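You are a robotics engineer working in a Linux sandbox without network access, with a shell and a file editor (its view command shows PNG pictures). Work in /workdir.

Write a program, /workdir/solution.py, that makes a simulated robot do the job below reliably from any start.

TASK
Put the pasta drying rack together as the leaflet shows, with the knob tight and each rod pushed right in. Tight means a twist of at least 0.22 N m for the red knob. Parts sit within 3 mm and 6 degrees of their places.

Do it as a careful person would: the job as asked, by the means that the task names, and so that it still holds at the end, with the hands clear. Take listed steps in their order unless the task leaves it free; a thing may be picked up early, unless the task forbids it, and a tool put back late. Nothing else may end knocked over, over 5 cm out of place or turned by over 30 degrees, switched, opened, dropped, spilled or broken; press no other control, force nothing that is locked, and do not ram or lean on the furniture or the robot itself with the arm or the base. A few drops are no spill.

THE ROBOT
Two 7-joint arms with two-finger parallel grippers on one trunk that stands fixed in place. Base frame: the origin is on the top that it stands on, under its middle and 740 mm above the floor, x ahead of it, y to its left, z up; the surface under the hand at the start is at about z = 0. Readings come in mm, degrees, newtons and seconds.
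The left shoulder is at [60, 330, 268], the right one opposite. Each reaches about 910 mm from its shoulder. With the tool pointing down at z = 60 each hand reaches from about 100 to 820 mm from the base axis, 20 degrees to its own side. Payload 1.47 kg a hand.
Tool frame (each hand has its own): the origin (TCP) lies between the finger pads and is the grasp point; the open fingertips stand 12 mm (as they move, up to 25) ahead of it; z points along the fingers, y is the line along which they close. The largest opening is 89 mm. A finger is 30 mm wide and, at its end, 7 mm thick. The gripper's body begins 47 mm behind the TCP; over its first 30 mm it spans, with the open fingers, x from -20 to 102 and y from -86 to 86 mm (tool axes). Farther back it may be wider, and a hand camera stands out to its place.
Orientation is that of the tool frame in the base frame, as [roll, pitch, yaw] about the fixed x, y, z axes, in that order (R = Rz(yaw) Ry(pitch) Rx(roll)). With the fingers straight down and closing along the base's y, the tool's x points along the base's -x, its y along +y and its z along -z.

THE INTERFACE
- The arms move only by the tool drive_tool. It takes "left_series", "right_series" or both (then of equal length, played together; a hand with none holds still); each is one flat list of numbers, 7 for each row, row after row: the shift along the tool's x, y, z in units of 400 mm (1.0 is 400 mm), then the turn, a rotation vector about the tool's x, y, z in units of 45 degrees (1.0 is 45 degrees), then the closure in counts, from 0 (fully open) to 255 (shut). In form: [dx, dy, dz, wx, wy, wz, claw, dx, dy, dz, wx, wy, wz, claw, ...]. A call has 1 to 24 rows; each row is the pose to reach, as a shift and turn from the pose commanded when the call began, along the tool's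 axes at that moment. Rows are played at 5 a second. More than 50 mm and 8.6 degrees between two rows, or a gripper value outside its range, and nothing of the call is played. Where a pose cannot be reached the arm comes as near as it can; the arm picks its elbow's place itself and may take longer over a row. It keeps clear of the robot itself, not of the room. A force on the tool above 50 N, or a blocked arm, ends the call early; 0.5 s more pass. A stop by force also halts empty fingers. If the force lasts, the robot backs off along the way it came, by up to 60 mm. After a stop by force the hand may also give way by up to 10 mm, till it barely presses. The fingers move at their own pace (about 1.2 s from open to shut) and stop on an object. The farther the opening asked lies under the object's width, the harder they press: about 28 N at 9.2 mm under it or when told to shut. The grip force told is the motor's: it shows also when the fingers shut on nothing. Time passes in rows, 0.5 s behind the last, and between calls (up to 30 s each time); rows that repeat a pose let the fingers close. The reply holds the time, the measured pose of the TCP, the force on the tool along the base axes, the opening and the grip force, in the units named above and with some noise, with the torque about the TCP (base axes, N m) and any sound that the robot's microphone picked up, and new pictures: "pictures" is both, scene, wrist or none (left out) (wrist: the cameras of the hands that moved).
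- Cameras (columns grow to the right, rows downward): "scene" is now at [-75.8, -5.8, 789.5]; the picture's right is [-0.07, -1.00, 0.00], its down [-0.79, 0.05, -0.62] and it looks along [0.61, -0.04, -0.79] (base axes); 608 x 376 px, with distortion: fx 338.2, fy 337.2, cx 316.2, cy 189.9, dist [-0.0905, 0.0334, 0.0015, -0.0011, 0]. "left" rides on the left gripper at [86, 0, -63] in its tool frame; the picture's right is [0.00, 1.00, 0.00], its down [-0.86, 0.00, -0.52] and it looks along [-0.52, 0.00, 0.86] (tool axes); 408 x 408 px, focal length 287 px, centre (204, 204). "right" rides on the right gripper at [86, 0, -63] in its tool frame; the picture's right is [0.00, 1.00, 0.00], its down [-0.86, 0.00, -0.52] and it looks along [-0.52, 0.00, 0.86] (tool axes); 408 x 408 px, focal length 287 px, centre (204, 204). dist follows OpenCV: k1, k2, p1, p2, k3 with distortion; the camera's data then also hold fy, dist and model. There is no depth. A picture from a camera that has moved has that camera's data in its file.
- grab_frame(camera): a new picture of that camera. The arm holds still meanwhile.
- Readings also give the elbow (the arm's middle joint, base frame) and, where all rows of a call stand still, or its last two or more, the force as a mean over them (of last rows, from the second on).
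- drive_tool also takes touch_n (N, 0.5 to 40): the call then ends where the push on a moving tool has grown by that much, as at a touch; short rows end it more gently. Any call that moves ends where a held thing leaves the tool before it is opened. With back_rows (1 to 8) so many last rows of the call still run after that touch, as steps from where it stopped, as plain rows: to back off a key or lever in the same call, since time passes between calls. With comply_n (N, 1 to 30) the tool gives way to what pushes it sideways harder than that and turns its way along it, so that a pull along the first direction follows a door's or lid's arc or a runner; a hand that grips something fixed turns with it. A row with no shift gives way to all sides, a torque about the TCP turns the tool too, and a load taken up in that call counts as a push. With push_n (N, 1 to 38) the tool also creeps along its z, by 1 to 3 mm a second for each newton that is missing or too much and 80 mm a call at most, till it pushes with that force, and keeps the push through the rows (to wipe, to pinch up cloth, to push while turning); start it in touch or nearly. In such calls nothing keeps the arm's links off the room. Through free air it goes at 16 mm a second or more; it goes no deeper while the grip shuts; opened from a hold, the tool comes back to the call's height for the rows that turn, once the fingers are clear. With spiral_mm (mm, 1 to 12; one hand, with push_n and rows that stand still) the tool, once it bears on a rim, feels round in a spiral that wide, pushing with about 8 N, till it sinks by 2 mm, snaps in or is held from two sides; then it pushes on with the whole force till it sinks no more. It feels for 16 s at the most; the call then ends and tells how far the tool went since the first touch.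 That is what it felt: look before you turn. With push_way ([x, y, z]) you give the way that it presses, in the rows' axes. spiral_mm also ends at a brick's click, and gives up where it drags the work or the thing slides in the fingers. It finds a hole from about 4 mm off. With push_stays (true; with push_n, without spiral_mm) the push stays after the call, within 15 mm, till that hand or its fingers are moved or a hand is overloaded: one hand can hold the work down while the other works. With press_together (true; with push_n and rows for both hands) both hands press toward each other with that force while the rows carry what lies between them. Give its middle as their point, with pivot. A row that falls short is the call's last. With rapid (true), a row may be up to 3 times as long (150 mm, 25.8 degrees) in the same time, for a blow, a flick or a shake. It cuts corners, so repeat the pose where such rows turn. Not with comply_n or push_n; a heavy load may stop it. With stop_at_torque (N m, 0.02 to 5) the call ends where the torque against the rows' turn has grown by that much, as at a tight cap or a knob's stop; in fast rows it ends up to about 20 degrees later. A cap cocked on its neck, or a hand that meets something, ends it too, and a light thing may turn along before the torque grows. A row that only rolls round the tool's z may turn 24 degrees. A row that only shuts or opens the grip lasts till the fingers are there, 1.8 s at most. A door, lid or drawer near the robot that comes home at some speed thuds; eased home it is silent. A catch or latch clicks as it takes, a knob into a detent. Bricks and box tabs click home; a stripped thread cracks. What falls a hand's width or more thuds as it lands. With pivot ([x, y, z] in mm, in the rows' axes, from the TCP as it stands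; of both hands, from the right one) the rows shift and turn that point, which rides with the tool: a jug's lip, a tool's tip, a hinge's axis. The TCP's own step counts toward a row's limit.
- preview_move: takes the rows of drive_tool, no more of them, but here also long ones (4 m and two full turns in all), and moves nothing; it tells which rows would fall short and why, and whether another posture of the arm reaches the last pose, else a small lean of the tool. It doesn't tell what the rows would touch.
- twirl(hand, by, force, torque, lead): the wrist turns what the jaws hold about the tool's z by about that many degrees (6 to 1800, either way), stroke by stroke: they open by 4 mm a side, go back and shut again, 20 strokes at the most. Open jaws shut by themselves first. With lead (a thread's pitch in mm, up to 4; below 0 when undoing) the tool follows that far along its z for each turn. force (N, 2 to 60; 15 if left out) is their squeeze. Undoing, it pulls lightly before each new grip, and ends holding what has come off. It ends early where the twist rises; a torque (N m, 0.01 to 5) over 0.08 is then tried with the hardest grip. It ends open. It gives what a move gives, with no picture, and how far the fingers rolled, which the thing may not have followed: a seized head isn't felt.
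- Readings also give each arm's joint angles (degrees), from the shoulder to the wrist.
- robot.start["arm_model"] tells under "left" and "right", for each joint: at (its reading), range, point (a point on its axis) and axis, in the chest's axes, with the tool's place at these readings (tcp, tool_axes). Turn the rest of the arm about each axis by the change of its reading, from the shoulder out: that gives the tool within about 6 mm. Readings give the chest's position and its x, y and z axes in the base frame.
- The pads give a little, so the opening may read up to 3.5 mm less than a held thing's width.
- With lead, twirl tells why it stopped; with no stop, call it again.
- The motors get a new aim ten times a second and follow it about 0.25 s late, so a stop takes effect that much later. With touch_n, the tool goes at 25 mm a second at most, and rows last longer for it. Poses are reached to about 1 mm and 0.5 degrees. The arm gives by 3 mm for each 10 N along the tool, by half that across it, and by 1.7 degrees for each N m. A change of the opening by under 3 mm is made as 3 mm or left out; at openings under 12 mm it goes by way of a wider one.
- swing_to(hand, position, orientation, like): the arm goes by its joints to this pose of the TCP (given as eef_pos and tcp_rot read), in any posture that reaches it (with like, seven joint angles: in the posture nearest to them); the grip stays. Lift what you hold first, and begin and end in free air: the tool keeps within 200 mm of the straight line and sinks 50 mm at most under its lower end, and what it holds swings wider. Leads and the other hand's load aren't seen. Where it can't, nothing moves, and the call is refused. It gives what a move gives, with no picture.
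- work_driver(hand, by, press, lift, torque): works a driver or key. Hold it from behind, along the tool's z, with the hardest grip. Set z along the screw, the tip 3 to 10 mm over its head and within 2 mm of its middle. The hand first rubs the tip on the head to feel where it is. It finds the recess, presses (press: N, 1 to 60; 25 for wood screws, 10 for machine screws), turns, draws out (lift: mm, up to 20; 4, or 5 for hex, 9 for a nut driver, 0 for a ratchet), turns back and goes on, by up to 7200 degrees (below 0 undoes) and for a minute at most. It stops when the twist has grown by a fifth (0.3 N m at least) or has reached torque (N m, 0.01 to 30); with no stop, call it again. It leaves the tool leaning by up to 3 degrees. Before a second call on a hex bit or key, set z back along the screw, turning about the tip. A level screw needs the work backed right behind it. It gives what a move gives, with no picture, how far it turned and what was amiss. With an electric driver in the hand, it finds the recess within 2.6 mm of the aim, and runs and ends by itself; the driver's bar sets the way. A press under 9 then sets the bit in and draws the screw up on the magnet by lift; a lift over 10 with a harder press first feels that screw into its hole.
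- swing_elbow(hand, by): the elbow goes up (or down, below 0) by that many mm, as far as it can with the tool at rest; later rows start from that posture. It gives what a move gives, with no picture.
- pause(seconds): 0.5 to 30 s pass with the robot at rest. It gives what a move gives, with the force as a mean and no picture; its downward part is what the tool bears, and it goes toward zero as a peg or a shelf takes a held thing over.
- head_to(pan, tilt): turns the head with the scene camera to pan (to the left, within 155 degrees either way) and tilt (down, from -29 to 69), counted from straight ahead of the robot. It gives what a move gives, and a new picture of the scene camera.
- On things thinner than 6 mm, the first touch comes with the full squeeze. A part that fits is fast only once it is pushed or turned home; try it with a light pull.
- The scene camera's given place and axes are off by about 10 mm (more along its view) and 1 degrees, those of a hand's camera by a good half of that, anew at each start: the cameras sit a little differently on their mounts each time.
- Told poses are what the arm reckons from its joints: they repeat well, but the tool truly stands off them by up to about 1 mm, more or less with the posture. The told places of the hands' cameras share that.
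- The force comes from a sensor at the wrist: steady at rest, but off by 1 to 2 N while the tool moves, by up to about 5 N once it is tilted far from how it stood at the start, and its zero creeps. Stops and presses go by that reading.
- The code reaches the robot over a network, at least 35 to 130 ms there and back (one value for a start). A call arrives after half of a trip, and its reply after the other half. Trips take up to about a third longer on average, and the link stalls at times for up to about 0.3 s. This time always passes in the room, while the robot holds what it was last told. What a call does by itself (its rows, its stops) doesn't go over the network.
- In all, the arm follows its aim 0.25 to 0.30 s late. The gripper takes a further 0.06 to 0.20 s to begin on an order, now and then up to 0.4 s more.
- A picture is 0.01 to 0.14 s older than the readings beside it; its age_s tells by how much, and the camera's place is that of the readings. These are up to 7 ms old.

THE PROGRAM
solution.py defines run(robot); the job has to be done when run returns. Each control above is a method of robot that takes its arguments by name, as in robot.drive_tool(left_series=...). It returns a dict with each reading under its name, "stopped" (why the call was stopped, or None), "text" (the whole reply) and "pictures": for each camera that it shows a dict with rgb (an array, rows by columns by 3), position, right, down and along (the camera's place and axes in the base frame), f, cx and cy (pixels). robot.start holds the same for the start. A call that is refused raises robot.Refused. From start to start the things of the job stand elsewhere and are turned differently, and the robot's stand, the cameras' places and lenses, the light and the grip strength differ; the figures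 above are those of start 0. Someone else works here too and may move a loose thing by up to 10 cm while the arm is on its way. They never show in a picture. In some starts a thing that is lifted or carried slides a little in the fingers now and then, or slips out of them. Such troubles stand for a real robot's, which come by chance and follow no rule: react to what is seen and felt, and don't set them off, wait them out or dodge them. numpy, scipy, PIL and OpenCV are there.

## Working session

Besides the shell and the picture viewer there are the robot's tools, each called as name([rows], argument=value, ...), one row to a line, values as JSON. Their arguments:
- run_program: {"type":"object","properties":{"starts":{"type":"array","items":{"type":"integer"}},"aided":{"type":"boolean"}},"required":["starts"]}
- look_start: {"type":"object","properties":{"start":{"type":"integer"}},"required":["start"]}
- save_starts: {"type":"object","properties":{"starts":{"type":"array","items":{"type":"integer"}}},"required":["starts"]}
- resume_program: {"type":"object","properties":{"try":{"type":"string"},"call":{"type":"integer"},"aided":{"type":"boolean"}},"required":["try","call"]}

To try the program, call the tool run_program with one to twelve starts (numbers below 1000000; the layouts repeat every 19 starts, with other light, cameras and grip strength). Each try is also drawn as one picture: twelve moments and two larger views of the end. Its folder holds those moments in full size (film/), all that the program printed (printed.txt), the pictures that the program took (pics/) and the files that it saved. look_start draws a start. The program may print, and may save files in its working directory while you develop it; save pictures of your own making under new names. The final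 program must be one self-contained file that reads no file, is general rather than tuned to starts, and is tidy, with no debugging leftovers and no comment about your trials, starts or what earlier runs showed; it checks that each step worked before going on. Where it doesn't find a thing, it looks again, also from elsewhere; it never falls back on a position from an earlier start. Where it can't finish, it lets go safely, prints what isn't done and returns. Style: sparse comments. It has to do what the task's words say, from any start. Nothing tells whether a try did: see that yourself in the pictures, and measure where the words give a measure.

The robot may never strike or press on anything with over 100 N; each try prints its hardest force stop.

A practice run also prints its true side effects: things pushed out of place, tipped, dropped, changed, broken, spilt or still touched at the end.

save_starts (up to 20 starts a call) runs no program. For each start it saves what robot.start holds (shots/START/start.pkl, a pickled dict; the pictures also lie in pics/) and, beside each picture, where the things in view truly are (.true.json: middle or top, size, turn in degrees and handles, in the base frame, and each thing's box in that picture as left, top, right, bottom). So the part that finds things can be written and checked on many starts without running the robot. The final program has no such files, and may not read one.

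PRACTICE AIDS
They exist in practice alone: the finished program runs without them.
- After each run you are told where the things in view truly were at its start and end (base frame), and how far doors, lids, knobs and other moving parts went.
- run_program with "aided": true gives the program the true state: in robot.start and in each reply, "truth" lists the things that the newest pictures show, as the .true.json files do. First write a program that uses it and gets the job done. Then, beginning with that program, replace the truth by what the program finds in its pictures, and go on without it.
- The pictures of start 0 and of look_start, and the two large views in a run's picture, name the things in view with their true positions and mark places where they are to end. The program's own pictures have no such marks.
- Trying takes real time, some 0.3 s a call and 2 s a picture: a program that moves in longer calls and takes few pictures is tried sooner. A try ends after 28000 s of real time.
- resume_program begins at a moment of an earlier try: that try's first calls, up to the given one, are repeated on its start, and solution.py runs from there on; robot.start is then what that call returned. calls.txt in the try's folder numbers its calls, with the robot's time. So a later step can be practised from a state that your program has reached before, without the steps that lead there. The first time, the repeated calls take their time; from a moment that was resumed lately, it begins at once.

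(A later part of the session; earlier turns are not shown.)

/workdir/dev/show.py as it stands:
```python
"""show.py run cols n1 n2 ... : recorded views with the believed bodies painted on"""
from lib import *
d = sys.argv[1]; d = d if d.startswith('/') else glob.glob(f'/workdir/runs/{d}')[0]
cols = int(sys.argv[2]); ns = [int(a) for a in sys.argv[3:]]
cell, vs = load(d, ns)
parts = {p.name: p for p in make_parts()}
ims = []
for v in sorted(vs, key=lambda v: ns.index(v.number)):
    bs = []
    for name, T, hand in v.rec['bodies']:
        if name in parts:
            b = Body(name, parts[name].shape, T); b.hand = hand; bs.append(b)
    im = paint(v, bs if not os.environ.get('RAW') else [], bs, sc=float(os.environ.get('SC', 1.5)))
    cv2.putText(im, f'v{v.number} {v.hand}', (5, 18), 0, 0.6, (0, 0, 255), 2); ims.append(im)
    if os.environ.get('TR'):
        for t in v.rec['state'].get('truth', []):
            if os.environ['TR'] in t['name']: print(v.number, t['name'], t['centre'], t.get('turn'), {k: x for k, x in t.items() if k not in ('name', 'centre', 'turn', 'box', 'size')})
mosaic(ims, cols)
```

run_program(starts=[68,76,77,78,79,80,81,82,83,84,85])

```text
start 68: the program ran to its end; ended at 1762 s after 773 calls; force stops 0; side effects: none; picture: runs/048_start68/film.png
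truly, at the start (base frame, mm): notched foot middle [450.0, 103.0, 12.0], turned -153.0 degrees; arched foot middle [388.0, -180.0, 22.0], turned 90.0 degrees; rack post middle [464.0, -161.0, 35.0], turned -180.0 degrees; pale hub middle [552.0, -340.0, 28.0], turned 108.0 degrees; drying rod middle [630.0, 416.0, 27.0], turned -1.0 degrees; drying rod middle [592.0, 416.0, 27.0], turned -1.0 degrees; drying rod middle [554.0, 417.0, 27.0], turned -1.0 degrees; drying rod middle [516.0, 417.0, 27.0], turned -1.0 degrees; red collar middle [574.0, -21.0, 18.0], turned 1.0 degrees; dark hub middle [553.0, -175.0, 29.0], turned 90.0 degrees; drying rod middle [478.0, 418.0, 27.0], turned -1.0 degrees; drying rod middle [440.0, 418.0, 27.0], turned -1.0 degrees; drying rod middle [402.0, 418.0, 27.0], turned -1.0 degrees; drying rod middle [364.0, 419.0, 27.0], turned -1.0 degrees; brass washer middle [638.0, -220.0, 19.0], turned 90.0 degrees; red knob middle [638.0, -130.0, 26.0], turned 90.0 degrees
truly, at the end (base frame, mm): notched foot middle [467.0, 115.0, 12.0], turned -141.0 degrees; arched foot middle [467.0, 115.0, 12.0], turned -51.0 degrees; rack post middle [467.0, 115.0, 135.0], turned 129.0 degrees; pale hub middle [467.0, 115.0, 180.0], turned 39.0 degrees; drying rod middle [524.0, 47.0, 172.0], turned -142.0 degrees; drying rod middle [408.0, 184.0, 171.0], turned -137.0 degrees; drying rod middle [535.0, 173.0, 172.0], turned -52.0 degrees; drying rod middle [397.0, 58.0, 171.0], turned -42.0 degrees; dark hub middle [467.0, 115.0, 234.0], turned 40.0 degrees; drying rod middle [556.0, 106.0, 225.0], turned -104.0 degrees; drying rod middle [377.0, 123.0, 225.0], turned 77.0 degrees; drying rod middle [475.0, 205.0, 225.0], turned -177.0 degrees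; drying rod middle [458.0, 26.0, 225.0], turned -4.0 degrees; brass washer middle [467.0, 116.0, 254.0], turned -142.0 degrees; red knob middle [467.0, 116.0, 271.0], turned 17.0 degrees; rod board middle [498.0, 457.0, 14.0], turned 89.0 degrees
The rack is together, with the knob tight and all eight rods pushed in.

start 76: the program ran to its end; ended at 1450 s after 701 calls; force stops 0; side effects: none; picture: runs/048_start76/film.png
truly, at the start (base frame, mm): notched foot middle [548.0, 57.0, 12.0], turned -29.0 degrees; arched foot middle [388.0, -280.0, 22.0], turned 90.0 degrees; rack post middle [464.0, -261.0, 35.0], turned -180.0 degrees; pale hub middle [553.0, -450.0, 26.0], turned -148.0 degrees; drying rod middle [648.0, 327.0, 27.0], turned -3.0 degrees; drying rod middle [611.0, 329.0, 27.0], turned -3.0 degrees; drying rod middle [573.0, 331.0, 27.0], turned -3.0 degrees; drying rod middle [535.0, 332.0, 27.0], turned -3.0 degrees; red collar middle [639.0, -407.0, 18.0], turned -35.0 degrees; dark hub middle [553.0, -275.0, 29.0], turned 90.0 degrees; drying rod middle [497.0, 334.0, 27.0], turned -3.0 degrees; drying rod middle [459.0, 336.0, 27.0], turned -3.0 degrees; drying rod middle [421.0, 337.0, 27.0], turned -3.0 degrees; drying rod middle [383.0, 339.0, 27.0], turned -3.0 degrees; brass washer middle [638.0, -320.0, 19.0], turned 90.0 degrees; red knob middle [644.0, -267.0, 26.0], turned 100.0 degrees
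truly, at the end (base frame, mm): notched foot middle [480.0, 40.0, 12.0], turned -48.0 degrees; arched foot middle [480.0, 40.0, 12.0], turned -138.0 degrees; rack post middle [480.0, 40.0, 135.0], turned 132.0 degrees; pale hub middle [480.0, 40.0, 180.0], turned -136.0 degrees; drying rod middle [546.0, 101.0, 171.0], turned -56.0 degrees; drying rod middle [414.0, -21.0, 172.0], turned -45.0 degrees; drying rod middle [419.0, 106.0, 172.0], turned -135.0 degrees; drying rod middle [542.0, -25.0, 172.0], turned -137.0 degrees; red collar middle [480.0, 40.0, 207.0], turned -46.0 degrees; dark hub middle [480.0, 40.0, 234.0], turned 133.0 degrees; drying rod middle [485.0, 130.0, 225.0], turned -175.0 degrees; drying rod middle [475.0, -49.0, 225.0], turned -3.0 degrees; drying rod middle [391.0, 45.0, 225.0], turned -91.0 degrees; drying rod middle [570.0, 35.0, 225.0], turned -102.0 degrees; brass washer middle [480.0, 41.0, 254.0], turned 99.0 degrees; red knob middle [480.0, 40.0, 271.0], turned 50.0 degrees
The rack is together, with the knob tight and all eight rods pushed in.

start 77: the program ran to its end; ended at 1558 s after 763 calls; force stops 0; side effects: none; picture: runs/048_start77/film.png
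truly, at the start (base frame, mm): notched foot middle [556.0, 123.0, 12.0], turned 179.0 degrees; arched foot middle [388.0, -280.0, 22.0], turned 90.0 degrees; rack post middle [464.0, -261.0, 35.0], turned -180.0 degrees; pale hub middle [539.0, -394.0, 29.0], turned -5.0 degrees; drying rod middle [660.0, 313.0, 27.0], turned 2.0 degrees; drying rod middle [622.0, 312.0, 27.0], turned 2.0 degrees; drying rod middle [584.0, 310.0, 27.0], turned 2.0 degrees; drying rod middle [546.0, 309.0, 27.0], turned 2.0 degrees; red collar middle [490.0, -86.0, 18.0], turned -114.0 degrees; dark hub middle [553.0, -275.0, 29.0], turned 90.0 degrees; drying rod middle [508.0, 307.0, 27.0], turned 2.0 degrees; drying rod middle [470.0, 306.0, 27.0], turned 2.0 degrees; drying rod middle [432.0, 305.0, 27.0], turned 2.0 degrees; drying rod middle [394.0, 303.0, 27.0], turned 2.0 degrees; brass washer middle [638.0, -320.0, 19.0], turned 90.0 degrees; red knob middle [659.0, -193.0, 26.0], turned 0.0 degrees
truly, at the end (base frame, mm): notched foot middle [477.0, 36.0, 12.0], turned 136.0 degrees; arched foot middle [477.0, 36.0, 12.0], turned -133.0 degrees; rack post middle [476.0, 36.0, 135.0], turned 135.0 degrees; pale hub middle [476.0, 36.0, 180.0], turned 46.0 degrees; drying rod middle [538.0, 101.0, 172.0], turned -45.0 degrees; drying rod middle [415.0, -30.0, 172.0], turned -35.0 degrees; drying rod middle [412.0, 98.0, 172.0], turned -132.0 degrees; drying rod middle [542.0, -26.0, 172.0], turned -135.0 degrees; red collar middle [476.0, 36.0, 207.0], turned 136.0 degrees; dark hub middle [476.0, 36.0, 234.0], turned 136.0 degrees; drying rod middle [475.0, 125.0, 225.0], turned -171.0 degrees; drying rod middle [479.0, -54.0, 226.0], turned 3.0 degrees; drying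 rod middle [387.0, 35.0, 225.0], turned -87.0 degrees; drying rod middle [566.0, 37.0, 225.0], turned -98.0 degrees; brass washer middle [477.0, 36.0, 254.0], turned 46.0 degrees; red knob middle [476.0, 36.0, 271.0], turned -27.0 degrees
The rack is together, with the knob tight and all eight rods pushed in.

start 78: the program ran to its end; ended at 1520 s after 768 calls; force stops 0; side effects: none; picture: runs/048_start78/film.png
truly, at the start (base frame, mm): notched foot middle [548.0, 68.0, 12.0], turned -8.0 degrees; arched foot middle [388.0, -280.0, 22.0], turned 90.0 degrees; rack post middle [464.0, -261.0, 35.0], turned -180.0 degrees; pale hub middle [553.0, -385.0, 29.0], turned 90.0 degrees; drying rod middle [654.0, 342.0, 27.0], turned 7.0 degrees; drying rod middle [616.0, 338.0, 27.0], turned 7.0 degrees; drying rod middle [578.0, 333.0, 27.0], turned 7.0 degrees; drying rod middle [541.0, 329.0, 27.0], turned 7.0 degrees; red collar middle [656.0, -388.0, 18.0], turned 136.0 degrees; dark hub middle [553.0, -275.0, 29.0], turned 90.0 degrees; drying rod middle [503.0, 324.0, 27.0], turned 7.0 degrees; drying rod middle [465.0, 320.0, 27.0], turned 7.0 degrees; drying rod middle [427.0, 315.0, 27.0], turned 7.0 degrees; drying rod middle [390.0, 311.0, 27.0], turned 7.0 degrees; brass washer middle [638.0, -320.0, 19.0], turned 90.0 degrees; red knob middle [663.0, -199.0, 26.0], turned -129.0 degrees
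truly, at the end (base frame, mm): notched foot middle [475.0, 33.0, 12.0], turned -46.0 degrees; arched foot middle [475.0, 33.0, 12.0], turned -136.0 degrees; rack post middle [475.0, 33.0, 135.0], turned 132.0 degrees; pale hub middle [475.0, 33.0, 180.0], turned 134.0 degrees; drying rod middle [541.0, 95.0, 172.0], turned -55.0 degrees; drying rod middle [410.0, -28.0, 172.0], turned -45.0 degrees; drying rod middle [414.0, 99.0, 171.0], turned -135.0 degrees; drying rod middle [537.0, -32.0, 172.0], turned -138.0 degrees; dark hub middle [475.0, 33.0, 234.0], turned 134.0 degrees; drying rod middle [478.0, 123.0, 226.0], turned -174.0 degrees; drying rod middle [472.0, -57.0, 226.0], turned -2.0 degrees; drying rod middle [386.0, 36.0, 225.0], turned -90.0 degrees; drying rod middle [565.0, 31.0, 225.0], turned -99.0 degrees; brass washer middle [475.0, 33.0, 254.0], turned 134.0 degrees; red knob middle [475.0, 33.0, 271.0], turned -172.0 degrees; rod board middle [516.0, 366.0, 14.0], turned 97.0 degrees
The rack is together, with the knob tight and all eight rods pushed in.

start 79: the program ran to its end; ended at 1509 s after 727 calls; force stops 0; side effects: none; picture: runs/048_start79/film.png
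truly, at the start (base frame, mm): notched foot middle [485.0, 21.0, 12.0], turned 163.0 degrees; arched foot middle [388.0, -280.0, 22.0], turned 90.0 degrees; rack post middle [464.0, -261.0, 35.0], turned -180.0 degrees; pale hub middle [570.0, -401.0, 29.0], turned 85.0 degrees; drying rod middle [645.0, 297.0, 27.0], turned 2.0 degrees; drying rod middle [607.0, 296.0, 27.0], turned 2.0 degrees; drying rod middle [569.0, 295.0, 27.0], turned 2.0 degrees; drying rod middle [531.0, 293.0, 27.0], turned 2.0 degrees; red collar middle [390.0, -102.0, 18.0], turned -63.0 degrees; dark hub middle [553.0, -275.0, 29.0], turned 90.0 degrees; drying rod middle [493.0, 292.0, 27.0], turned 2.0 degrees; drying rod middle [455.0, 291.0, 27.0], turned 2.0 degrees; drying rod middle [417.0, 290.0, 27.0], turned 2.0 degrees; drying rod middle [379.0, 288.0, 27.0], turned 2.0 degrees; brass washer middle [638.0, -320.0, 19.0], turned 90.0 degrees; red knob middle [660.0, -198.0, 26.0], turned -36.0 degrees
truly, at the end (base frame, mm): notched foot middle [484.0, 37.0, 12.0], turned 136.0 degrees; arched foot middle [484.0, 37.0, 12.0], turned -134.0 degrees; rack post middle [484.0, 37.0, 135.0], turned 136.0 degrees; pale hub middle [484.0, 37.0, 180.0], turned 47.0 degrees; drying rod middle [550.0, -23.0, 172.0], turned -133.0 degrees; drying rod middle [419.0, 99.0, 172.0], turned -131.0 degrees; drying rod middle [545.0, 103.0, 172.0], turned -51.0 degrees; drying rod middle [423.0, -28.0, 172.0], turned -41.0 degrees; dark hub middle [484.0, 37.0, 234.0], turned 137.0 degrees; drying rod middle [482.0, 127.0, 226.0], turned -171.0 degrees; drying rod middle [486.0, -52.0, 226.0], turned 3.0 degrees; drying rod middle [394.0, 36.0, 225.0], turned -87.0 degrees; drying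 rod middle [573.0, 39.0, 225.0], turned -97.0 degrees; brass washer middle [484.0, 38.0, 254.0], turned 121.0 degrees; red knob middle [484.0, 37.0, 271.0], turned -68.0 degrees; rod board middle [511.0, 333.0, 14.0], turned 92.0 degrees
The rack is together, with the knob tight and all eight rods pushed in.

start 80: the program ran to its end; ended at 1610 s after 773 calls; force stops 0; side effects: none; picture: runs/048_start80/film.png
truly, at the start (base frame, mm): notched foot middle [518.0, -67.0, 12.0], turned 143.0 degrees; arched foot middle [388.0, -380.0, 22.0], turned 90.0 degrees; rack post middle [464.0, -361.0, 35.0], turned -180.0 degrees; pale hub middle [583.0, -546.0, 27.0], turned 100.0 degrees; drying rod middle [632.0, 209.0, 27.0], turned -2.0 degrees; drying rod middle [594.0, 211.0, 27.0], turned -2.0 degrees; drying rod middle [556.0, 212.0, 27.0], turned -2.0 degrees; drying rod middle [518.0, 213.0, 27.0], turned -2.0 degrees; red collar middle [524.0, -188.0, 18.0], turned 87.0 degrees; dark hub middle [553.0, -375.0, 29.0], turned 90.0 degrees; drying rod middle [480.0, 214.0, 27.0], turned -2.0 degrees; drying rod middle [442.0, 216.0, 27.0], turned -2.0 degrees; drying rod middle [404.0, 217.0, 27.0], turned -2.0 degrees; drying rod middle [366.0, 218.0, 27.0], turned -2.0 degrees; brass washer middle [638.0, -420.0, 19.0], turned 90.0 degrees; red knob middle [633.0, -295.0, 26.0], turned -48.0 degrees
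truly, at the end (base frame, mm): notched foot middle [473.0, -38.0, 12.0], turned 133.0 degrees; arched foot middle [473.0, -38.0, 12.0], turned 44.0 degrees; rack post middle [473.0, -38.0, 135.0], turned 133.0 degrees; pale hub middle [473.0, -38.0, 180.0], turned 134.0 degrees; drying rod middle [537.0, 24.0, 172.0], turned -54.0 degrees; drying rod middle [408.0, -100.0, 172.0], turned -44.0 degrees; drying rod middle [410.0, 26.0, 172.0], turned -134.0 degrees; drying rod middle [536.0, -102.0, 172.0], turned -136.0 degrees; dark hub middle [473.0, -38.0, 234.0], turned 134.0 degrees; drying rod middle [476.0, 52.0, 225.0], turned -174.0 degrees; drying rod middle [472.0, -127.0, 226.0], turned 1.0 degrees; drying rod middle [383.0, -35.0, 225.0], turned -90.0 degrees; drying rod middle [563.0, -41.0, 225.0], turned -100.0 degrees; brass washer middle [473.0, -38.0, 254.0], turned 104.0 degrees; red knob middle [473.0, -38.0, 271.0], turned -61.0 degrees; rod board middle [500.0, 254.0, 14.0], turned 88.0 degrees
The rack is together, with the knob tight and all eight rods pushed in.

start 81: the program ran to its end; ended at 1603 s after 739 calls; force stops 0; side effects: none; picture: runs/048_start81/film.png
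truly, at the start (base frame, mm): notched foot middle [562.0, 13.0, 12.0], turned -14.0 degrees; arched foot middle [388.0, -280.0, 22.0], turned 90.0 degrees; rack post middle [464.0, -261.0, 35.0], turned -180.0 degrees; pale hub middle [580.0, -431.0, 29.0], turned 29.0 degrees; drying rod middle [645.0, 265.0, 27.0], turned 4.0 degrees; drying rod middle [607.0, 262.0, 27.0], turned 4.0 degrees; drying rod middle [569.0, 259.0, 27.0], turned 4.0 degrees; drying rod middle [532.0, 256.0, 27.0], turned 4.0 degrees; red collar middle [537.0, -130.0, 18.0], turned 155.0 degrees; dark hub middle [553.0, -275.0, 29.0], turned 90.0 degrees; drying rod middle [494.0, 253.0, 27.0], turned 4.0 degrees; drying rod middle [456.0, 251.0, 27.0], turned 4.0 degrees; drying rod middle [418.0, 248.0, 27.0], turned 4.0 degrees; drying rod middle [380.0, 245.0, 27.0], turned 4.0 degrees; brass washer middle [638.0, -320.0, 19.0], turned 90.0 degrees; red knob middle [651.0, -240.0, 26.0], turned -31.0 degrees
truly, at the end (base frame, mm): notched foot middle [502.0, 17.0, 12.0], turned -44.0 degrees; arched foot middle [502.0, 17.0, 12.0], turned -133.0 degrees; rack post middle [502.0, 17.0, 135.0], turned 136.0 degrees; pale hub middle [502.0, 17.0, 180.0], turned 47.0 degrees; drying rod middle [563.0, 83.0, 172.0], turned -51.0 degrees; drying rod middle [442.0, -49.0, 172.0], turned -34.0 degrees; drying rod middle [436.0, 78.0, 172.0], turned -130.0 degrees; drying rod middle [569.0, -44.0, 172.0], turned -133.0 degrees; dark hub middle [502.0, 17.0, 234.0], turned 137.0 degrees; drying rod middle [501.0, 107.0, 225.0], turned -171.0 degrees; drying rod middle [504.0, -72.0, 225.0], turned 1.0 degrees; drying rod middle [413.0, 15.0, 225.0], turned -87.0 degrees; drying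 rod middle [592.0, 20.0, 226.0], turned -90.0 degrees; brass washer middle [503.0, 17.0, 254.0], turned 47.0 degrees; red knob middle [502.0, 17.0, 271.0], turned -38.0 degrees; rod board middle [509.0, 295.0, 14.0], turned 94.0 degrees
The rack is together, with the knob tight and all eight rods pushed in.

start 82: the program ran to its end; ended at 2054 s after 985 calls; force stops 0; side effects: none; picture: runs/048_start82/film.png
truly, at the start (base frame, mm): notched foot middle [481.0, 16.0, 12.0], turned 34.0 degrees; arched foot middle [388.0, -280.0, 22.0], turned 90.0 degrees; rack post middle [464.0, -261.0, 35.0], turned -180.0 degrees; pale hub middle [553.0, -385.0, 29.0], turned 90.0 degrees; drying rod middle [632.0, 329.0, 27.0], turned 1.0 degrees; drying rod middle [594.0, 328.0, 27.0], turned 1.0 degrees; drying rod middle [556.0, 327.0, 27.0], turned 1.0 degrees; drying rod middle [518.0, 326.0, 27.0], turned 1.0 degrees; red collar middle [633.0, -90.0, 18.0], turned -114.0 degrees; dark hub middle [553.0, -275.0, 29.0], turned 90.0 degrees; drying rod middle [480.0, 326.0, 27.0], turned 1.0 degrees; drying rod middle [442.0, 325.0, 27.0], turned 1.0 degrees; drying rod middle [404.0, 324.0, 27.0], turned 1.0 degrees; drying rod middle [366.0, 323.0, 27.0], turned 1.0 degrees; brass washer middle [638.0, -320.0, 19.0], turned 90.0 degrees; red knob middle [667.0, -259.0, 26.0], turned -95.0 degrees
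truly, at the end (base frame, mm): notched foot middle [472.0, 34.0, 12.0], turned 44.0 degrees; arched foot middle [471.0, 34.0, 12.0], turned -46.0 degrees; rack post middle [471.0, 34.0, 135.0], turned 133.0 degrees; pale hub middle [471.0, 34.0, 180.0], turned -45.0 degrees; drying rod middle [407.0, -28.0, 172.0], turned -44.0 degrees; drying rod middle [535.0, 98.0, 172.0], turned -47.0 degrees; drying rod middle [534.0, -30.0, 171.0], turned -144.0 degrees; drying rod middle [409.0, 99.0, 172.0], turned -134.0 degrees; red collar middle [471.0, 34.0, 207.0], turned -135.0 degrees; dark hub middle [471.0, 34.0, 234.0], turned 132.0 degrees; drying rod middle [477.0, 124.0, 225.0], turned -176.0 degrees; drying rod middle [466.0, -55.0, 225.0], turned -3.0 degrees; drying rod middle [382.0, 40.0, 225.0], turned -92.0 degrees; drying rod middle [561.0, 29.0, 225.0], turned -102.0 degrees; brass washer middle [471.0, 35.0, 254.0], turned 113.0 degrees; red knob middle [471.0, 34.0, 271.0], turned -167.0 degrees
The rack is together, with the knob tight and all eight rods pushed in.

start 83: the program ran to its end; ended at 1483 s after 736 calls; force stops 0; side effects: none; picture: runs/048_start83/film.png
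truly, at the start (base frame, mm): notched foot middle [449.0, 36.0, 12.0], turned 137.0 degrees; arched foot middle [389.0, -284.0, 22.0], turned 91.0 degrees; rack post middle [464.0, -265.0, 35.0], turned -179.0 degrees; pale hub middle [555.0, -387.0, 29.0], turned 91.0 degrees; drying rod middle [642.0, 316.0, 27.0], turned 0.0 degrees; drying rod middle [604.0, 316.0, 27.0], turned 0.0 degrees; drying rod middle [566.0, 316.0, 27.0], turned 0.0 degrees; drying rod middle [528.0, 316.0, 27.0], turned 0.0 degrees; red collar middle [669.0, -420.0, 18.0], turned 137.0 degrees; dark hub middle [554.0, -277.0, 29.0], turned 91.0 degrees; drying rod middle [490.0, 316.0, 27.0], turned 0.0 degrees; drying rod middle [452.0, 316.0, 27.0], turned 0.0 degrees; drying rod middle [414.0, 316.0, 27.0], turned 0.0 degrees; drying rod middle [376.0, 316.0, 27.0], turned 0.0 degrees; brass washer middle [639.0, -322.0, 19.0], turned 91.0 degrees; red knob middle [638.0, -232.0, 26.0], turned 91.0 degrees
truly, at the end (base frame, mm): notched foot middle [485.0, 36.0, 12.0], turned 133.0 degrees; arched foot middle [485.0, 36.0, 12.0], turned -136.0 degrees; rack post middle [485.0, 36.0, 135.0], turned 132.0 degrees; pale hub middle [485.0, 36.0, 180.0], turned 134.0 degrees; drying rod middle [549.0, 99.0, 172.0], turned -47.0 degrees; drying rod middle [421.0, -27.0, 172.0], turned -36.0 degrees; drying rod middle [423.0, 101.0, 172.0], turned -134.0 degrees; drying rod middle [549.0, -28.0, 172.0], turned -135.0 degrees; red collar middle [485.0, 36.0, 207.0], turned 134.0 degrees; dark hub middle [485.0, 36.0, 234.0], turned 134.0 degrees; drying rod middle [489.0, 126.0, 225.0], turned -175.0 degrees; drying rod middle [482.0, -54.0, 226.0], turned -2.0 degrees; drying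 rod middle [396.0, 40.0, 225.0], turned -91.0 degrees; drying rod middle [575.0, 32.0, 226.0], turned -99.0 degrees; brass washer middle [485.0, 36.0, 254.0], turned 45.0 degrees; red knob middle [485.0, 36.0, 271.0], turned 79.0 degrees
The rack is together, with the knob tight and all eight rods pushed in.

start 84: the program ran to its end; ended at 1603 s after 765 calls; force stops 0; side effects: none; picture: runs/048_start84/film.png
truly, at the start (base frame, mm): notched foot middle [574.0, -59.0, 12.0], turned -7.0 degrees; arched foot middle [388.0, -380.0, 22.0], turned 90.0 degrees; rack post middle [464.0, -361.0, 35.0], turned -180.0 degrees; pale hub middle [556.0, -544.0, 27.0], turned 138.0 degrees; drying rod middle [642.0, 168.0, 27.0], turned 2.0 degrees; drying rod middle [604.0, 167.0, 27.0], turned 2.0 degrees; drying rod middle [566.0, 165.0, 27.0], turned 2.0 degrees; drying rod middle [528.0, 164.0, 27.0], turned 2.0 degrees; red collar middle [557.0, -210.0, 18.0], turned -154.0 degrees; dark hub middle [553.0, -375.0, 29.0], turned 90.0 degrees; drying rod middle [490.0, 163.0, 27.0], turned 2.0 degrees; drying rod middle [453.0, 161.0, 27.0], turned 2.0 degrees; drying rod middle [415.0, 160.0, 27.0], turned 2.0 degrees; drying rod middle [377.0, 159.0, 27.0], turned 2.0 degrees; brass washer middle [638.0, -420.0, 19.0], turned 90.0 degrees; red knob middle [667.0, -360.0, 26.0], turned 147.0 degrees
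truly, at the end (base frame, mm): notched foot middle [530.0, -85.0, 12.0], turned 42.0 degrees; arched foot middle [530.0, -85.0, 12.0], turned -47.0 degrees; rack post middle [530.0, -85.0, 135.0], turned 131.0 degrees; pale hub middle [530.0, -85.0, 180.0], turned 132.0 degrees; drying rod middle [595.0, -23.0, 172.0], turned -49.0 degrees; drying rod middle [464.0, -146.0, 172.0], turned -38.0 degrees; drying rod middle [469.0, -18.0, 172.0], turned -136.0 degrees; drying rod middle [535.0, 5.0, 225.0], turned -11.0 degrees; dark hub middle [530.0, -85.0, 234.0], turned 132.0 degrees; drying rod middle [525.0, -174.0, 226.0], turned -1.0 degrees; drying rod middle [440.0, -80.0, 225.0], turned -91.0 degrees; drying rod middle [619.0, -89.0, 226.0], turned -93.0 degrees; drying rod middle [591.0, -150.0, 172.0], turned 51.0 degrees; brass washer middle [530.0, -85.0, 254.0], turned 70.0 degrees; red knob middle [530.0, -85.0, 271.0], turned 132.0 degrees
The rack is together, with the knob tight and all eight rods pushed in.

start 85: the program ran to its end; ended at 1641 s after 787 calls; force stops 0; side effects: none; picture: runs/048_start85/film.png
truly, at the start (base frame, mm): notched foot middle [538.0, 7.0, 12.0], turned 152.0 degrees; arched foot middle [388.0, -280.0, 22.0], turned 90.0 degrees; rack post middle [464.0, -261.0, 35.0], turned -180.0 degrees; pale hub middle [558.0, -402.0, 29.0], turned -99.0 degrees; drying rod middle [643.0, 295.0, 27.0], turned -3.0 degrees; drying rod middle [605.0, 296.0, 27.0], turned -3.0 degrees; drying rod middle [567.0, 298.0, 27.0], turned -3.0 degrees; drying rod middle [529.0, 300.0, 27.0], turned -3.0 degrees; red collar middle [683.0, -125.0, 16.0], turned -99.0 degrees; dark hub middle [553.0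, -275.0, 29.0], turned 90.0 degrees; drying rod middle [491.0, 302.0, 27.0], turned -3.0 degrees; drying rod middle [453.0, 303.0, 27.0], turned -3.0 degrees; drying rod middle [415.0, 305.0, 27.0], turned -3.0 degrees; drying rod middle [377.0, 307.0, 27.0], turned -3.0 degrees; brass washer middle [638.0, -320.0, 19.0], turned 90.0 degrees; red knob middle [642.0, -259.0, 26.0], turned 39.0 degrees
truly, at the end (base frame, mm): notched foot middle [478.0, 36.0, 12.0], turned 134.0 degrees; arched foot middle [478.0, 36.0, 12.0], turned -136.0 degrees; rack post middle [478.0, 36.0, 135.0], turned 135.0 degrees; pale hub middle [478.0, 36.0, 180.0], turned -135.0 degrees; drying rod middle [541.0, 99.0, 172.0], turned -53.0 degrees; drying rod middle [416.0, -29.0, 172.0], turned -42.0 degrees; drying rod middle [415.0, 100.0, 172.0], turned -133.0 degrees; drying rod middle [541.0, -28.0, 172.0], turned -136.0 degrees; dark hub middle [478.0, 36.0, 234.0], turned 134.0 degrees; drying rod middle [478.0, 126.0, 226.0], turned -173.0 degrees; drying rod middle [476.0, -54.0, 225.0], turned -1.0 degrees; drying rod middle [388.0, 38.0, 225.0], turned -89.0 degrees; drying rod middle [567.0, 34.0, 226.0], turned -98.0 degrees; brass washer middle [478.0, 36.0, 254.0], turned 133.0 degrees; red knob middle [478.0, 36.0, 271.0], turned -43.0 degrees; rod board middle [511.0, 341.0, 14.0], turned 87.0 degrees
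The rack is together, with the knob tight and all eight rods pushed in.
```

```bash
cd /workdir; for s in 68 76 77 78 79 80 81 82 83 84 85; do echo == $s; grep "MISHAP\|REFUSED\| ! \|find \|touched\|wide" runs/048_start$s/notes.txt | cut -c1-170; grep -c pressed runs/048_start$s/notes.txt; grep "final" runs/048_start$s/notes.txt | tail -1; done
```

```text
== 68
[297 v87]    ! twirl stopped: the twist at the wrist rose to the torque asked for
[299 v87]    ! drive_tool stopped in row 20 (left hand): the torque grew by the amount asked; the commanded pose is now the measured one
[613 v192] REFUSED swing_to it found no way there; nothing moved
[616 v192] REFUSED swing_to it found no way there; nothing moved
[627 v194] MISHAP Failed('the rack is not where it was') | None | measure < insert < fit_rod < build
1
[770 v225]  final proud [1.18 1.04 0.94 1.43 0.67 1.01 1.03 0.77] askew [ 0.51  0.82  0.73 -0.04 -1.1   0.62 -0.11 -0.5 ]
== 76
[296 v87]    ! twirl stopped: the twist at the wrist rose to the torque asked for
0
[700 v216]  final proud [1.17 0.89 0.98 0.8  0.86 0.86 1.29 1.31] askew [-0.84 -0.97 -1.2   0.08 -0.68 -0.56 -0.61 -1.19]
== 77
[256 v77]    ! drive_tool stopped in row 1 (right hand): the held thing left the tool; the commanded pose is now the measured one
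[256 v77] MISHAP Failed('the knob is not where it should be') | stopped in row 1 (right hand): the held thing left the tool; the commanded pose is now the measured one | 
[267 v81] find knob at [ 659.78 -194.3     0.  ] 0.87 [ 661.44 -193.22    9.43] [-0.   -0.01  1.  ]
[320 v96]    ! twirl stopped: the twist at the wrist rose to the torque asked for
[322 v96]    ! drive_tool stopped in row 10 (right hand): the torque grew by the amount asked; the commanded pose is now the measured one
0
[762 v226]  final proud [0.9  1.48 0.93 0.87 0.93 1.05 1.23 0.95] askew [ 0.48  0.65 -0.47  0.36 -0.74  0.48 -0.85 -0.89]
== 78
[300 v87]    ! twirl stopped: the twist at the wrist rose to the torque asked for
[302 v87]    ! drive_tool stopped in row 14 (right hand): the torque grew by the amount asked; the commanded pose is now the measured one
[632 v193]    ! drive_tool stopped in row 5 (left hand): the held thing left the tool; the commanded pose is now the measured one
[632 v193] MISHAP Failed('the rod 8 is not where it should be') | stopped in row 5 (left hand): the held thing left the tool; the commanded pose is now the measured one |
[643 v197] find rod 8 at [388.77 310.01   0.  ] 0.76 [388.07 318.3   26.28] [-0.12  0.99  0.  ]
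0
[767 v226]  final proud [0.82 1.02 1.63 0.85 0.92 1.02 0.77 0.76] askew [-0.72 -0.89 -1.06  0.09 -0.84 -0.55 -0.11  0.01]
== 79
[184 v59]    ! drive_tool stopped in row 1 (right hand): the held thing left the tool; the commanded pose is now the measured one
[184 v59] MISHAP Failed('the dark hub is not where it should be') | stopped in row 1 (right hand): the held thing left the tool; the commanded pose is now the measured on
[194 v63] find dark hub at [ 552.95 -274.15    0.  ] 0.80 [ 553.49 -275.75    8.48] [-0.01 -0.    1.  ]
[302 v96]    ! twirl stopped: the twist at the wrist rose to the torque asked for
1
[726 v226]  final proud [1.23 0.25 0.62 0.94 0.74 1.2  0.96 0.74] askew [ 0.2  -0.62  0.27 -0.04 -0.31  0.09 -0.42 -0.59]
== 80
[297 v89]    ! twirl stopped: the twist at the wrist rose to the torque asked for
[299 v89]    ! drive_tool stopped in row 15 (right hand): the torque grew by the amount asked; the commanded pose is now the measured one
[540 v166] REFUSED swing_to it found no way there; nothing moved
[546 v166] MISHAP Failed('the left arm finds no way') | None | follow < team_up < insert < fit_rod < build
1
[771 v225]  final proud [1.2  0.92 1.14 1.52 1.02 1.04 0.87 0.86] askew [-0.5  -0.85 -0.23 -0.09 -0.56  1.03 -0.41 -0.67]
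== 81
[290 v87]    ! twirl stopped: the twist at the wrist rose to the torque asked for
[292 v87]    ! drive_tool stopped in row 10 (right hand): the torque grew by the amount asked; the commanded pose is now the measured one
0
[738 v220]  final proud [1.12 1.24 1.52 1.47 1.04 1.02 0.89 0.96] askew [-0.94  0.09 -0.22 -0.24 -0.7  -0.74 -0.59  0.42]
== 82
[72 v29] MISHAP Failed('the cameras could not be calibrated on the notched foot') | None | survey < build
[142 v58] MISHAP Failed('the cameras could not be calibrated on the notched foot') | None | survey < build
[209 v87] MISHAP Failed('the cameras could not be calibrated on the notched foot') | None | survey < build
[372 v142] touched on the way True [ 0.47  0.71  7.07  0.28 -0.41  0.02]
[373 v142] MISHAP Failed('the pale hub is not where it should be') | None | take < lower_on < fit_part < build
[382 v146] find pale hub at [ 554.13 -383.79    0.  ] 0.86 [ 582.94 -371.34   10.94] [-0.01 -0.    1.  ]
[530 v191]  wide [0.53 0.47 0.46 0.45 0.43 0.4 ] [-0.07 -0.04 -0.09 -0.11 -0.11 -0.09]
[533 v193]  wide [0.51 0.45 0.44 0.39 0.37 0.36] [-1.67  0.63  1.04 -1.08 -1.49 -0.18]
[563 v199]    ! twirl stopped: the twist at the wrist rose to the torque asked for
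[565 v199]    ! drive_tool stopped in row 10 (right hand): the torque grew by the amount asked; the commanded pose is now the measured one
[680 v234] REFUSED swing_to it found no way there; nothing moved
0
[983 v326]  final proud [0.65 1.12 1.17 0.99 0.84 0.76 0.58 0.94] askew [-0.32  1.17 -0.33 -0.41 -0.86 -0.22 -0.16 -0.86]
== 83
[322 v91]    ! twirl stopped: the twist at the wrist rose to the torque asked for
[324 v91]    ! drive_tool stopped in row 15 (right hand): the torque grew by the amount asked; the commanded pose is now the measured one
0
[735 v218]  final proud [1.04 1.24 0.97 1.28 0.71 0.87 0.99 0.97] askew [ 0.75  0.4  -0.61  0.54 -0.52 -0.06 -0.48 -0.55]
== 84
[299 v89]    ! twirl stopped: the twist at the wrist rose to the torque asked for
[301 v89]    ! drive_tool stopped in row 9 (right hand): the torque grew by the amount asked; the commanded pose is now the measured one
[551 v168] REFUSED swing_to it found no way there; nothing moved
1
[763 v223]  final proud [1.02 0.99 1.08 0.82 0.9  0.16 1.14 0.59] askew [ 0.63  0.17 -0.9  -0.11  0.24  0.32  0.34  0.39]
== 85
[124 v40]    ! drive_tool stopped in row 5 (right hand): the held thing left the tool; the commanded pose is now the measured one
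[124 v40] MISHAP Failed('the pale hub is not where it should be') | stopped in row 5 (right hand): the held thing left the tool; the commanded pose is now the measured on
[135 v44] find pale hub at [ 558.35 -401.47    0.  ] 0.82 [ 558.75 -398.44   10.43] [-0.  0.  1.]
[320 v95]    ! twirl stopped: the twist at the wrist rose to the torque asked for
[322 v95]    ! drive_tool stopped in row 10 (right hand): the torque grew by the amount asked; the commanded pose is now the measured one
2
[786 v232]  final proud [0.89 1.25 1.29 1.69 0.94 0.94 1.04 0.96] askew [-0.44  0.78 -1.01 -1.26  0.6  -0.35 -0.56 -0.52]
```

```bash
cd /workdir; sed -n 1,50p runs/048_start82/notes.txt | cut -c1-200; cd dev; RAW=1 SC=1 OMP_NUM_THREADS=1 python3 show.py 048_start82 4 1 2 3 4 5 6 7 8 9 10 11 12
```

```text
[0 v0] == 0 finding the parts t=0 real=1 cpu=1 rss=87
[1 v1] leaflet 0.84 [305.35  34.34   0.13]
[26 v11] calibration [np.float64(0.45), np.float64(0.77), np.float64(0.49), np.float64(0.35), np.float64(0.52), np.float64(0.49)]
[46 v19] calibration [np.float64(0.49), np.float64(0.68), np.float64(0.46), np.float64(0.39), np.float64(0.6), np.float64(0.45)]
[66 v27] calibration [np.float64(0.46), np.float64(0.67), np.float64(0.46), np.float64(0.37), np.float64(0.63), np.float64(0.41)]
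[72 v29] MISHAP Failed('the cameras could not be calibrated on the notched foot') | None | survey < build
[72 v29] == 0 finding the parts t=147 real=193 cpu=18 rss=237
[73 v30] leaflet 0.8 [308.19  30.72   0.14]
[96 v40] calibration [np.float64(0.43), np.float64(0.68), np.float64(0.5), np.float64(0.4), np.float64(0.51), np.float64(0.48)]
[116 v48] calibration [np.float64(0.51), np.float64(0.64), np.float64(0.58), np.float64(0.44), np.float64(0.54), np.float64(0.49)]
[136 v56] calibration [np.float64(0.49), np.float64(0.73), np.float64(0.47), np.float64(0.43), np.float64(0.68), np.float64(0.39)]
[142 v58] MISHAP Failed('the cameras could not be calibrated on the notched foot') | None | survey < build
[142 v58] == 0 finding the parts t=304 real=359 cpu=36 rss=237
[143 v59] leaflet 0.84 [306.36  33.7    0.13]
[166 v69] calibration [np.float64(0.68), np.float64(0.79), np.float64(0.48), np.float64(0.42), np.float64(0.82), np.float64(0.5)]
[185 v77] calibration [np.float64(0.51), np.float64(0.84), np.float64(0.61), np.float64(0.37), np.float64(0.67), np.float64(0.55)]
[203 v85] calibration [np.float64(0.43), np.float64(0.75), np.float64(0.57), np.float64(0.34), np.float64(0.6), np.float64(0.51)]
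[209 v87] MISHAP Failed('the cameras could not be calibrated on the notched foot') | None | survey < build
[209 v87] == 0 finding the parts t=448 real=507 cpu=52 rss=238
[210 v88] leaflet 0.84 [305.85  29.31   0.13]
[233 v98] calibration [np.float64(0.49), np.float64(0.69), np.float64(0.54), np.float64(0.35), np.float64(0.59), np.float64(0.49)]
[253 v106] calibration [np.float64(0.46), np.float64(0.71), np.float64(0.65), np.float64(0.36), np.float64(0.53), np.float64(0.58)]
[273 v114] calibration [np.float64(0.47), np.float64(0.78), np.float64(0.58), np.float64(0.54), np.float64(0.62), np.float64(0.54)]
[277 v116] slots [np.float64(0.57), np.float64(0.65), np.float64(0.71), np.float64(0.71), np.float64(0.73), np.float64(0.71), np.float64(0.79), np.float64(0.74), np.float64(0.69), np.float64(0.45)]
[277 v116] arched foot 0.85
[277 v116] post 0.8
[277 v116] pale hub 0.75
[277 v116] dark hub 0.87
[277 v116] collar 0.88
[277 v116] washer 0.89
[277 v116] knob 0.82
[279 v117] leaflet close 0.77 [ 0.56  9.64  0.24  0.   -0.02  0.5 ]
[279 v117] == 1 placing the notched foot t=616 real=733 cpu=96 rss=282
[279 v117] site [472.36  34.77] 45.0 0.20496398659032228
[282 v118] take notched foot: left cost 3.4 w44 tilt 0 seen 0.79 [-0.14 -1.19 -0.16  0.03 -0.12 -0.02]
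[285 v119]  between the fingers 0.68 [-0.17 -0.09  0.06 -0.02 -0.17  0.04]
[288 v120]  width 44.0 in hand 0.66 0.62 [ 0.14  0.47  0.17  0.08 -0.05 -0.31]
[290 v121]  width 44.0 in hand 0.64 0.64 [ 0.12  0.2  -0.05  0.04 -0.02  0.05]
[292 v121]  put down [-0.   -0.52  1.48 -0.22  0.12  0.04]
[295 v122]  foot 0.82 [472.69  34.47   0.05]
[295 v122] == 2 fitting the arched foot t=645 real=767 cpu=103 rss=282
[298 v123] take arched foot: right cost 3.8 w44 tilt 0 seen 0.87 [0.19 1.15 0.09 0.12 0.15 0.03]
[301 v124]  between the fingers 0.73 [ 0.31  0.12  0.12  0.15 -0.17  0.07]
[304 v125]  width 44.0 in hand 0.71 0.66 [ 0.13 -0.17 -0.21  0.51 -0.01  0.2 ]
[305 v125]  carried to [ 390.1 -161.6   92.9]
[311 v125]  watch (250, 300, 70, 0) blur 0.27
[313 v127]  width 44.0 in hand 0.76 0.71 [-0.57  0.07  0.15 -0.37  0.1   0.01]
[313 v127]    0.80/0.80/149: notc 0.78 arch 0.76 [ 0.28  1.21 -0.03 -0.01  0.    0.02] [ 0.1   0.04 -0.07  0.11  0.01 -0.03]
[316 v129]  width 44.0 in hand 0.77 0.72 [-0.09  0.34  0.04 -0.19  0.03 -0.12]
[316 v129]    0.77/0.77/123: notc 0.77 arch 0.77 [-0.14  0.16 -0.06 -0.01  0.01 -0.07] [ 0.23 -0.12 -0.11  0.04 -0.06 -0.03]
```

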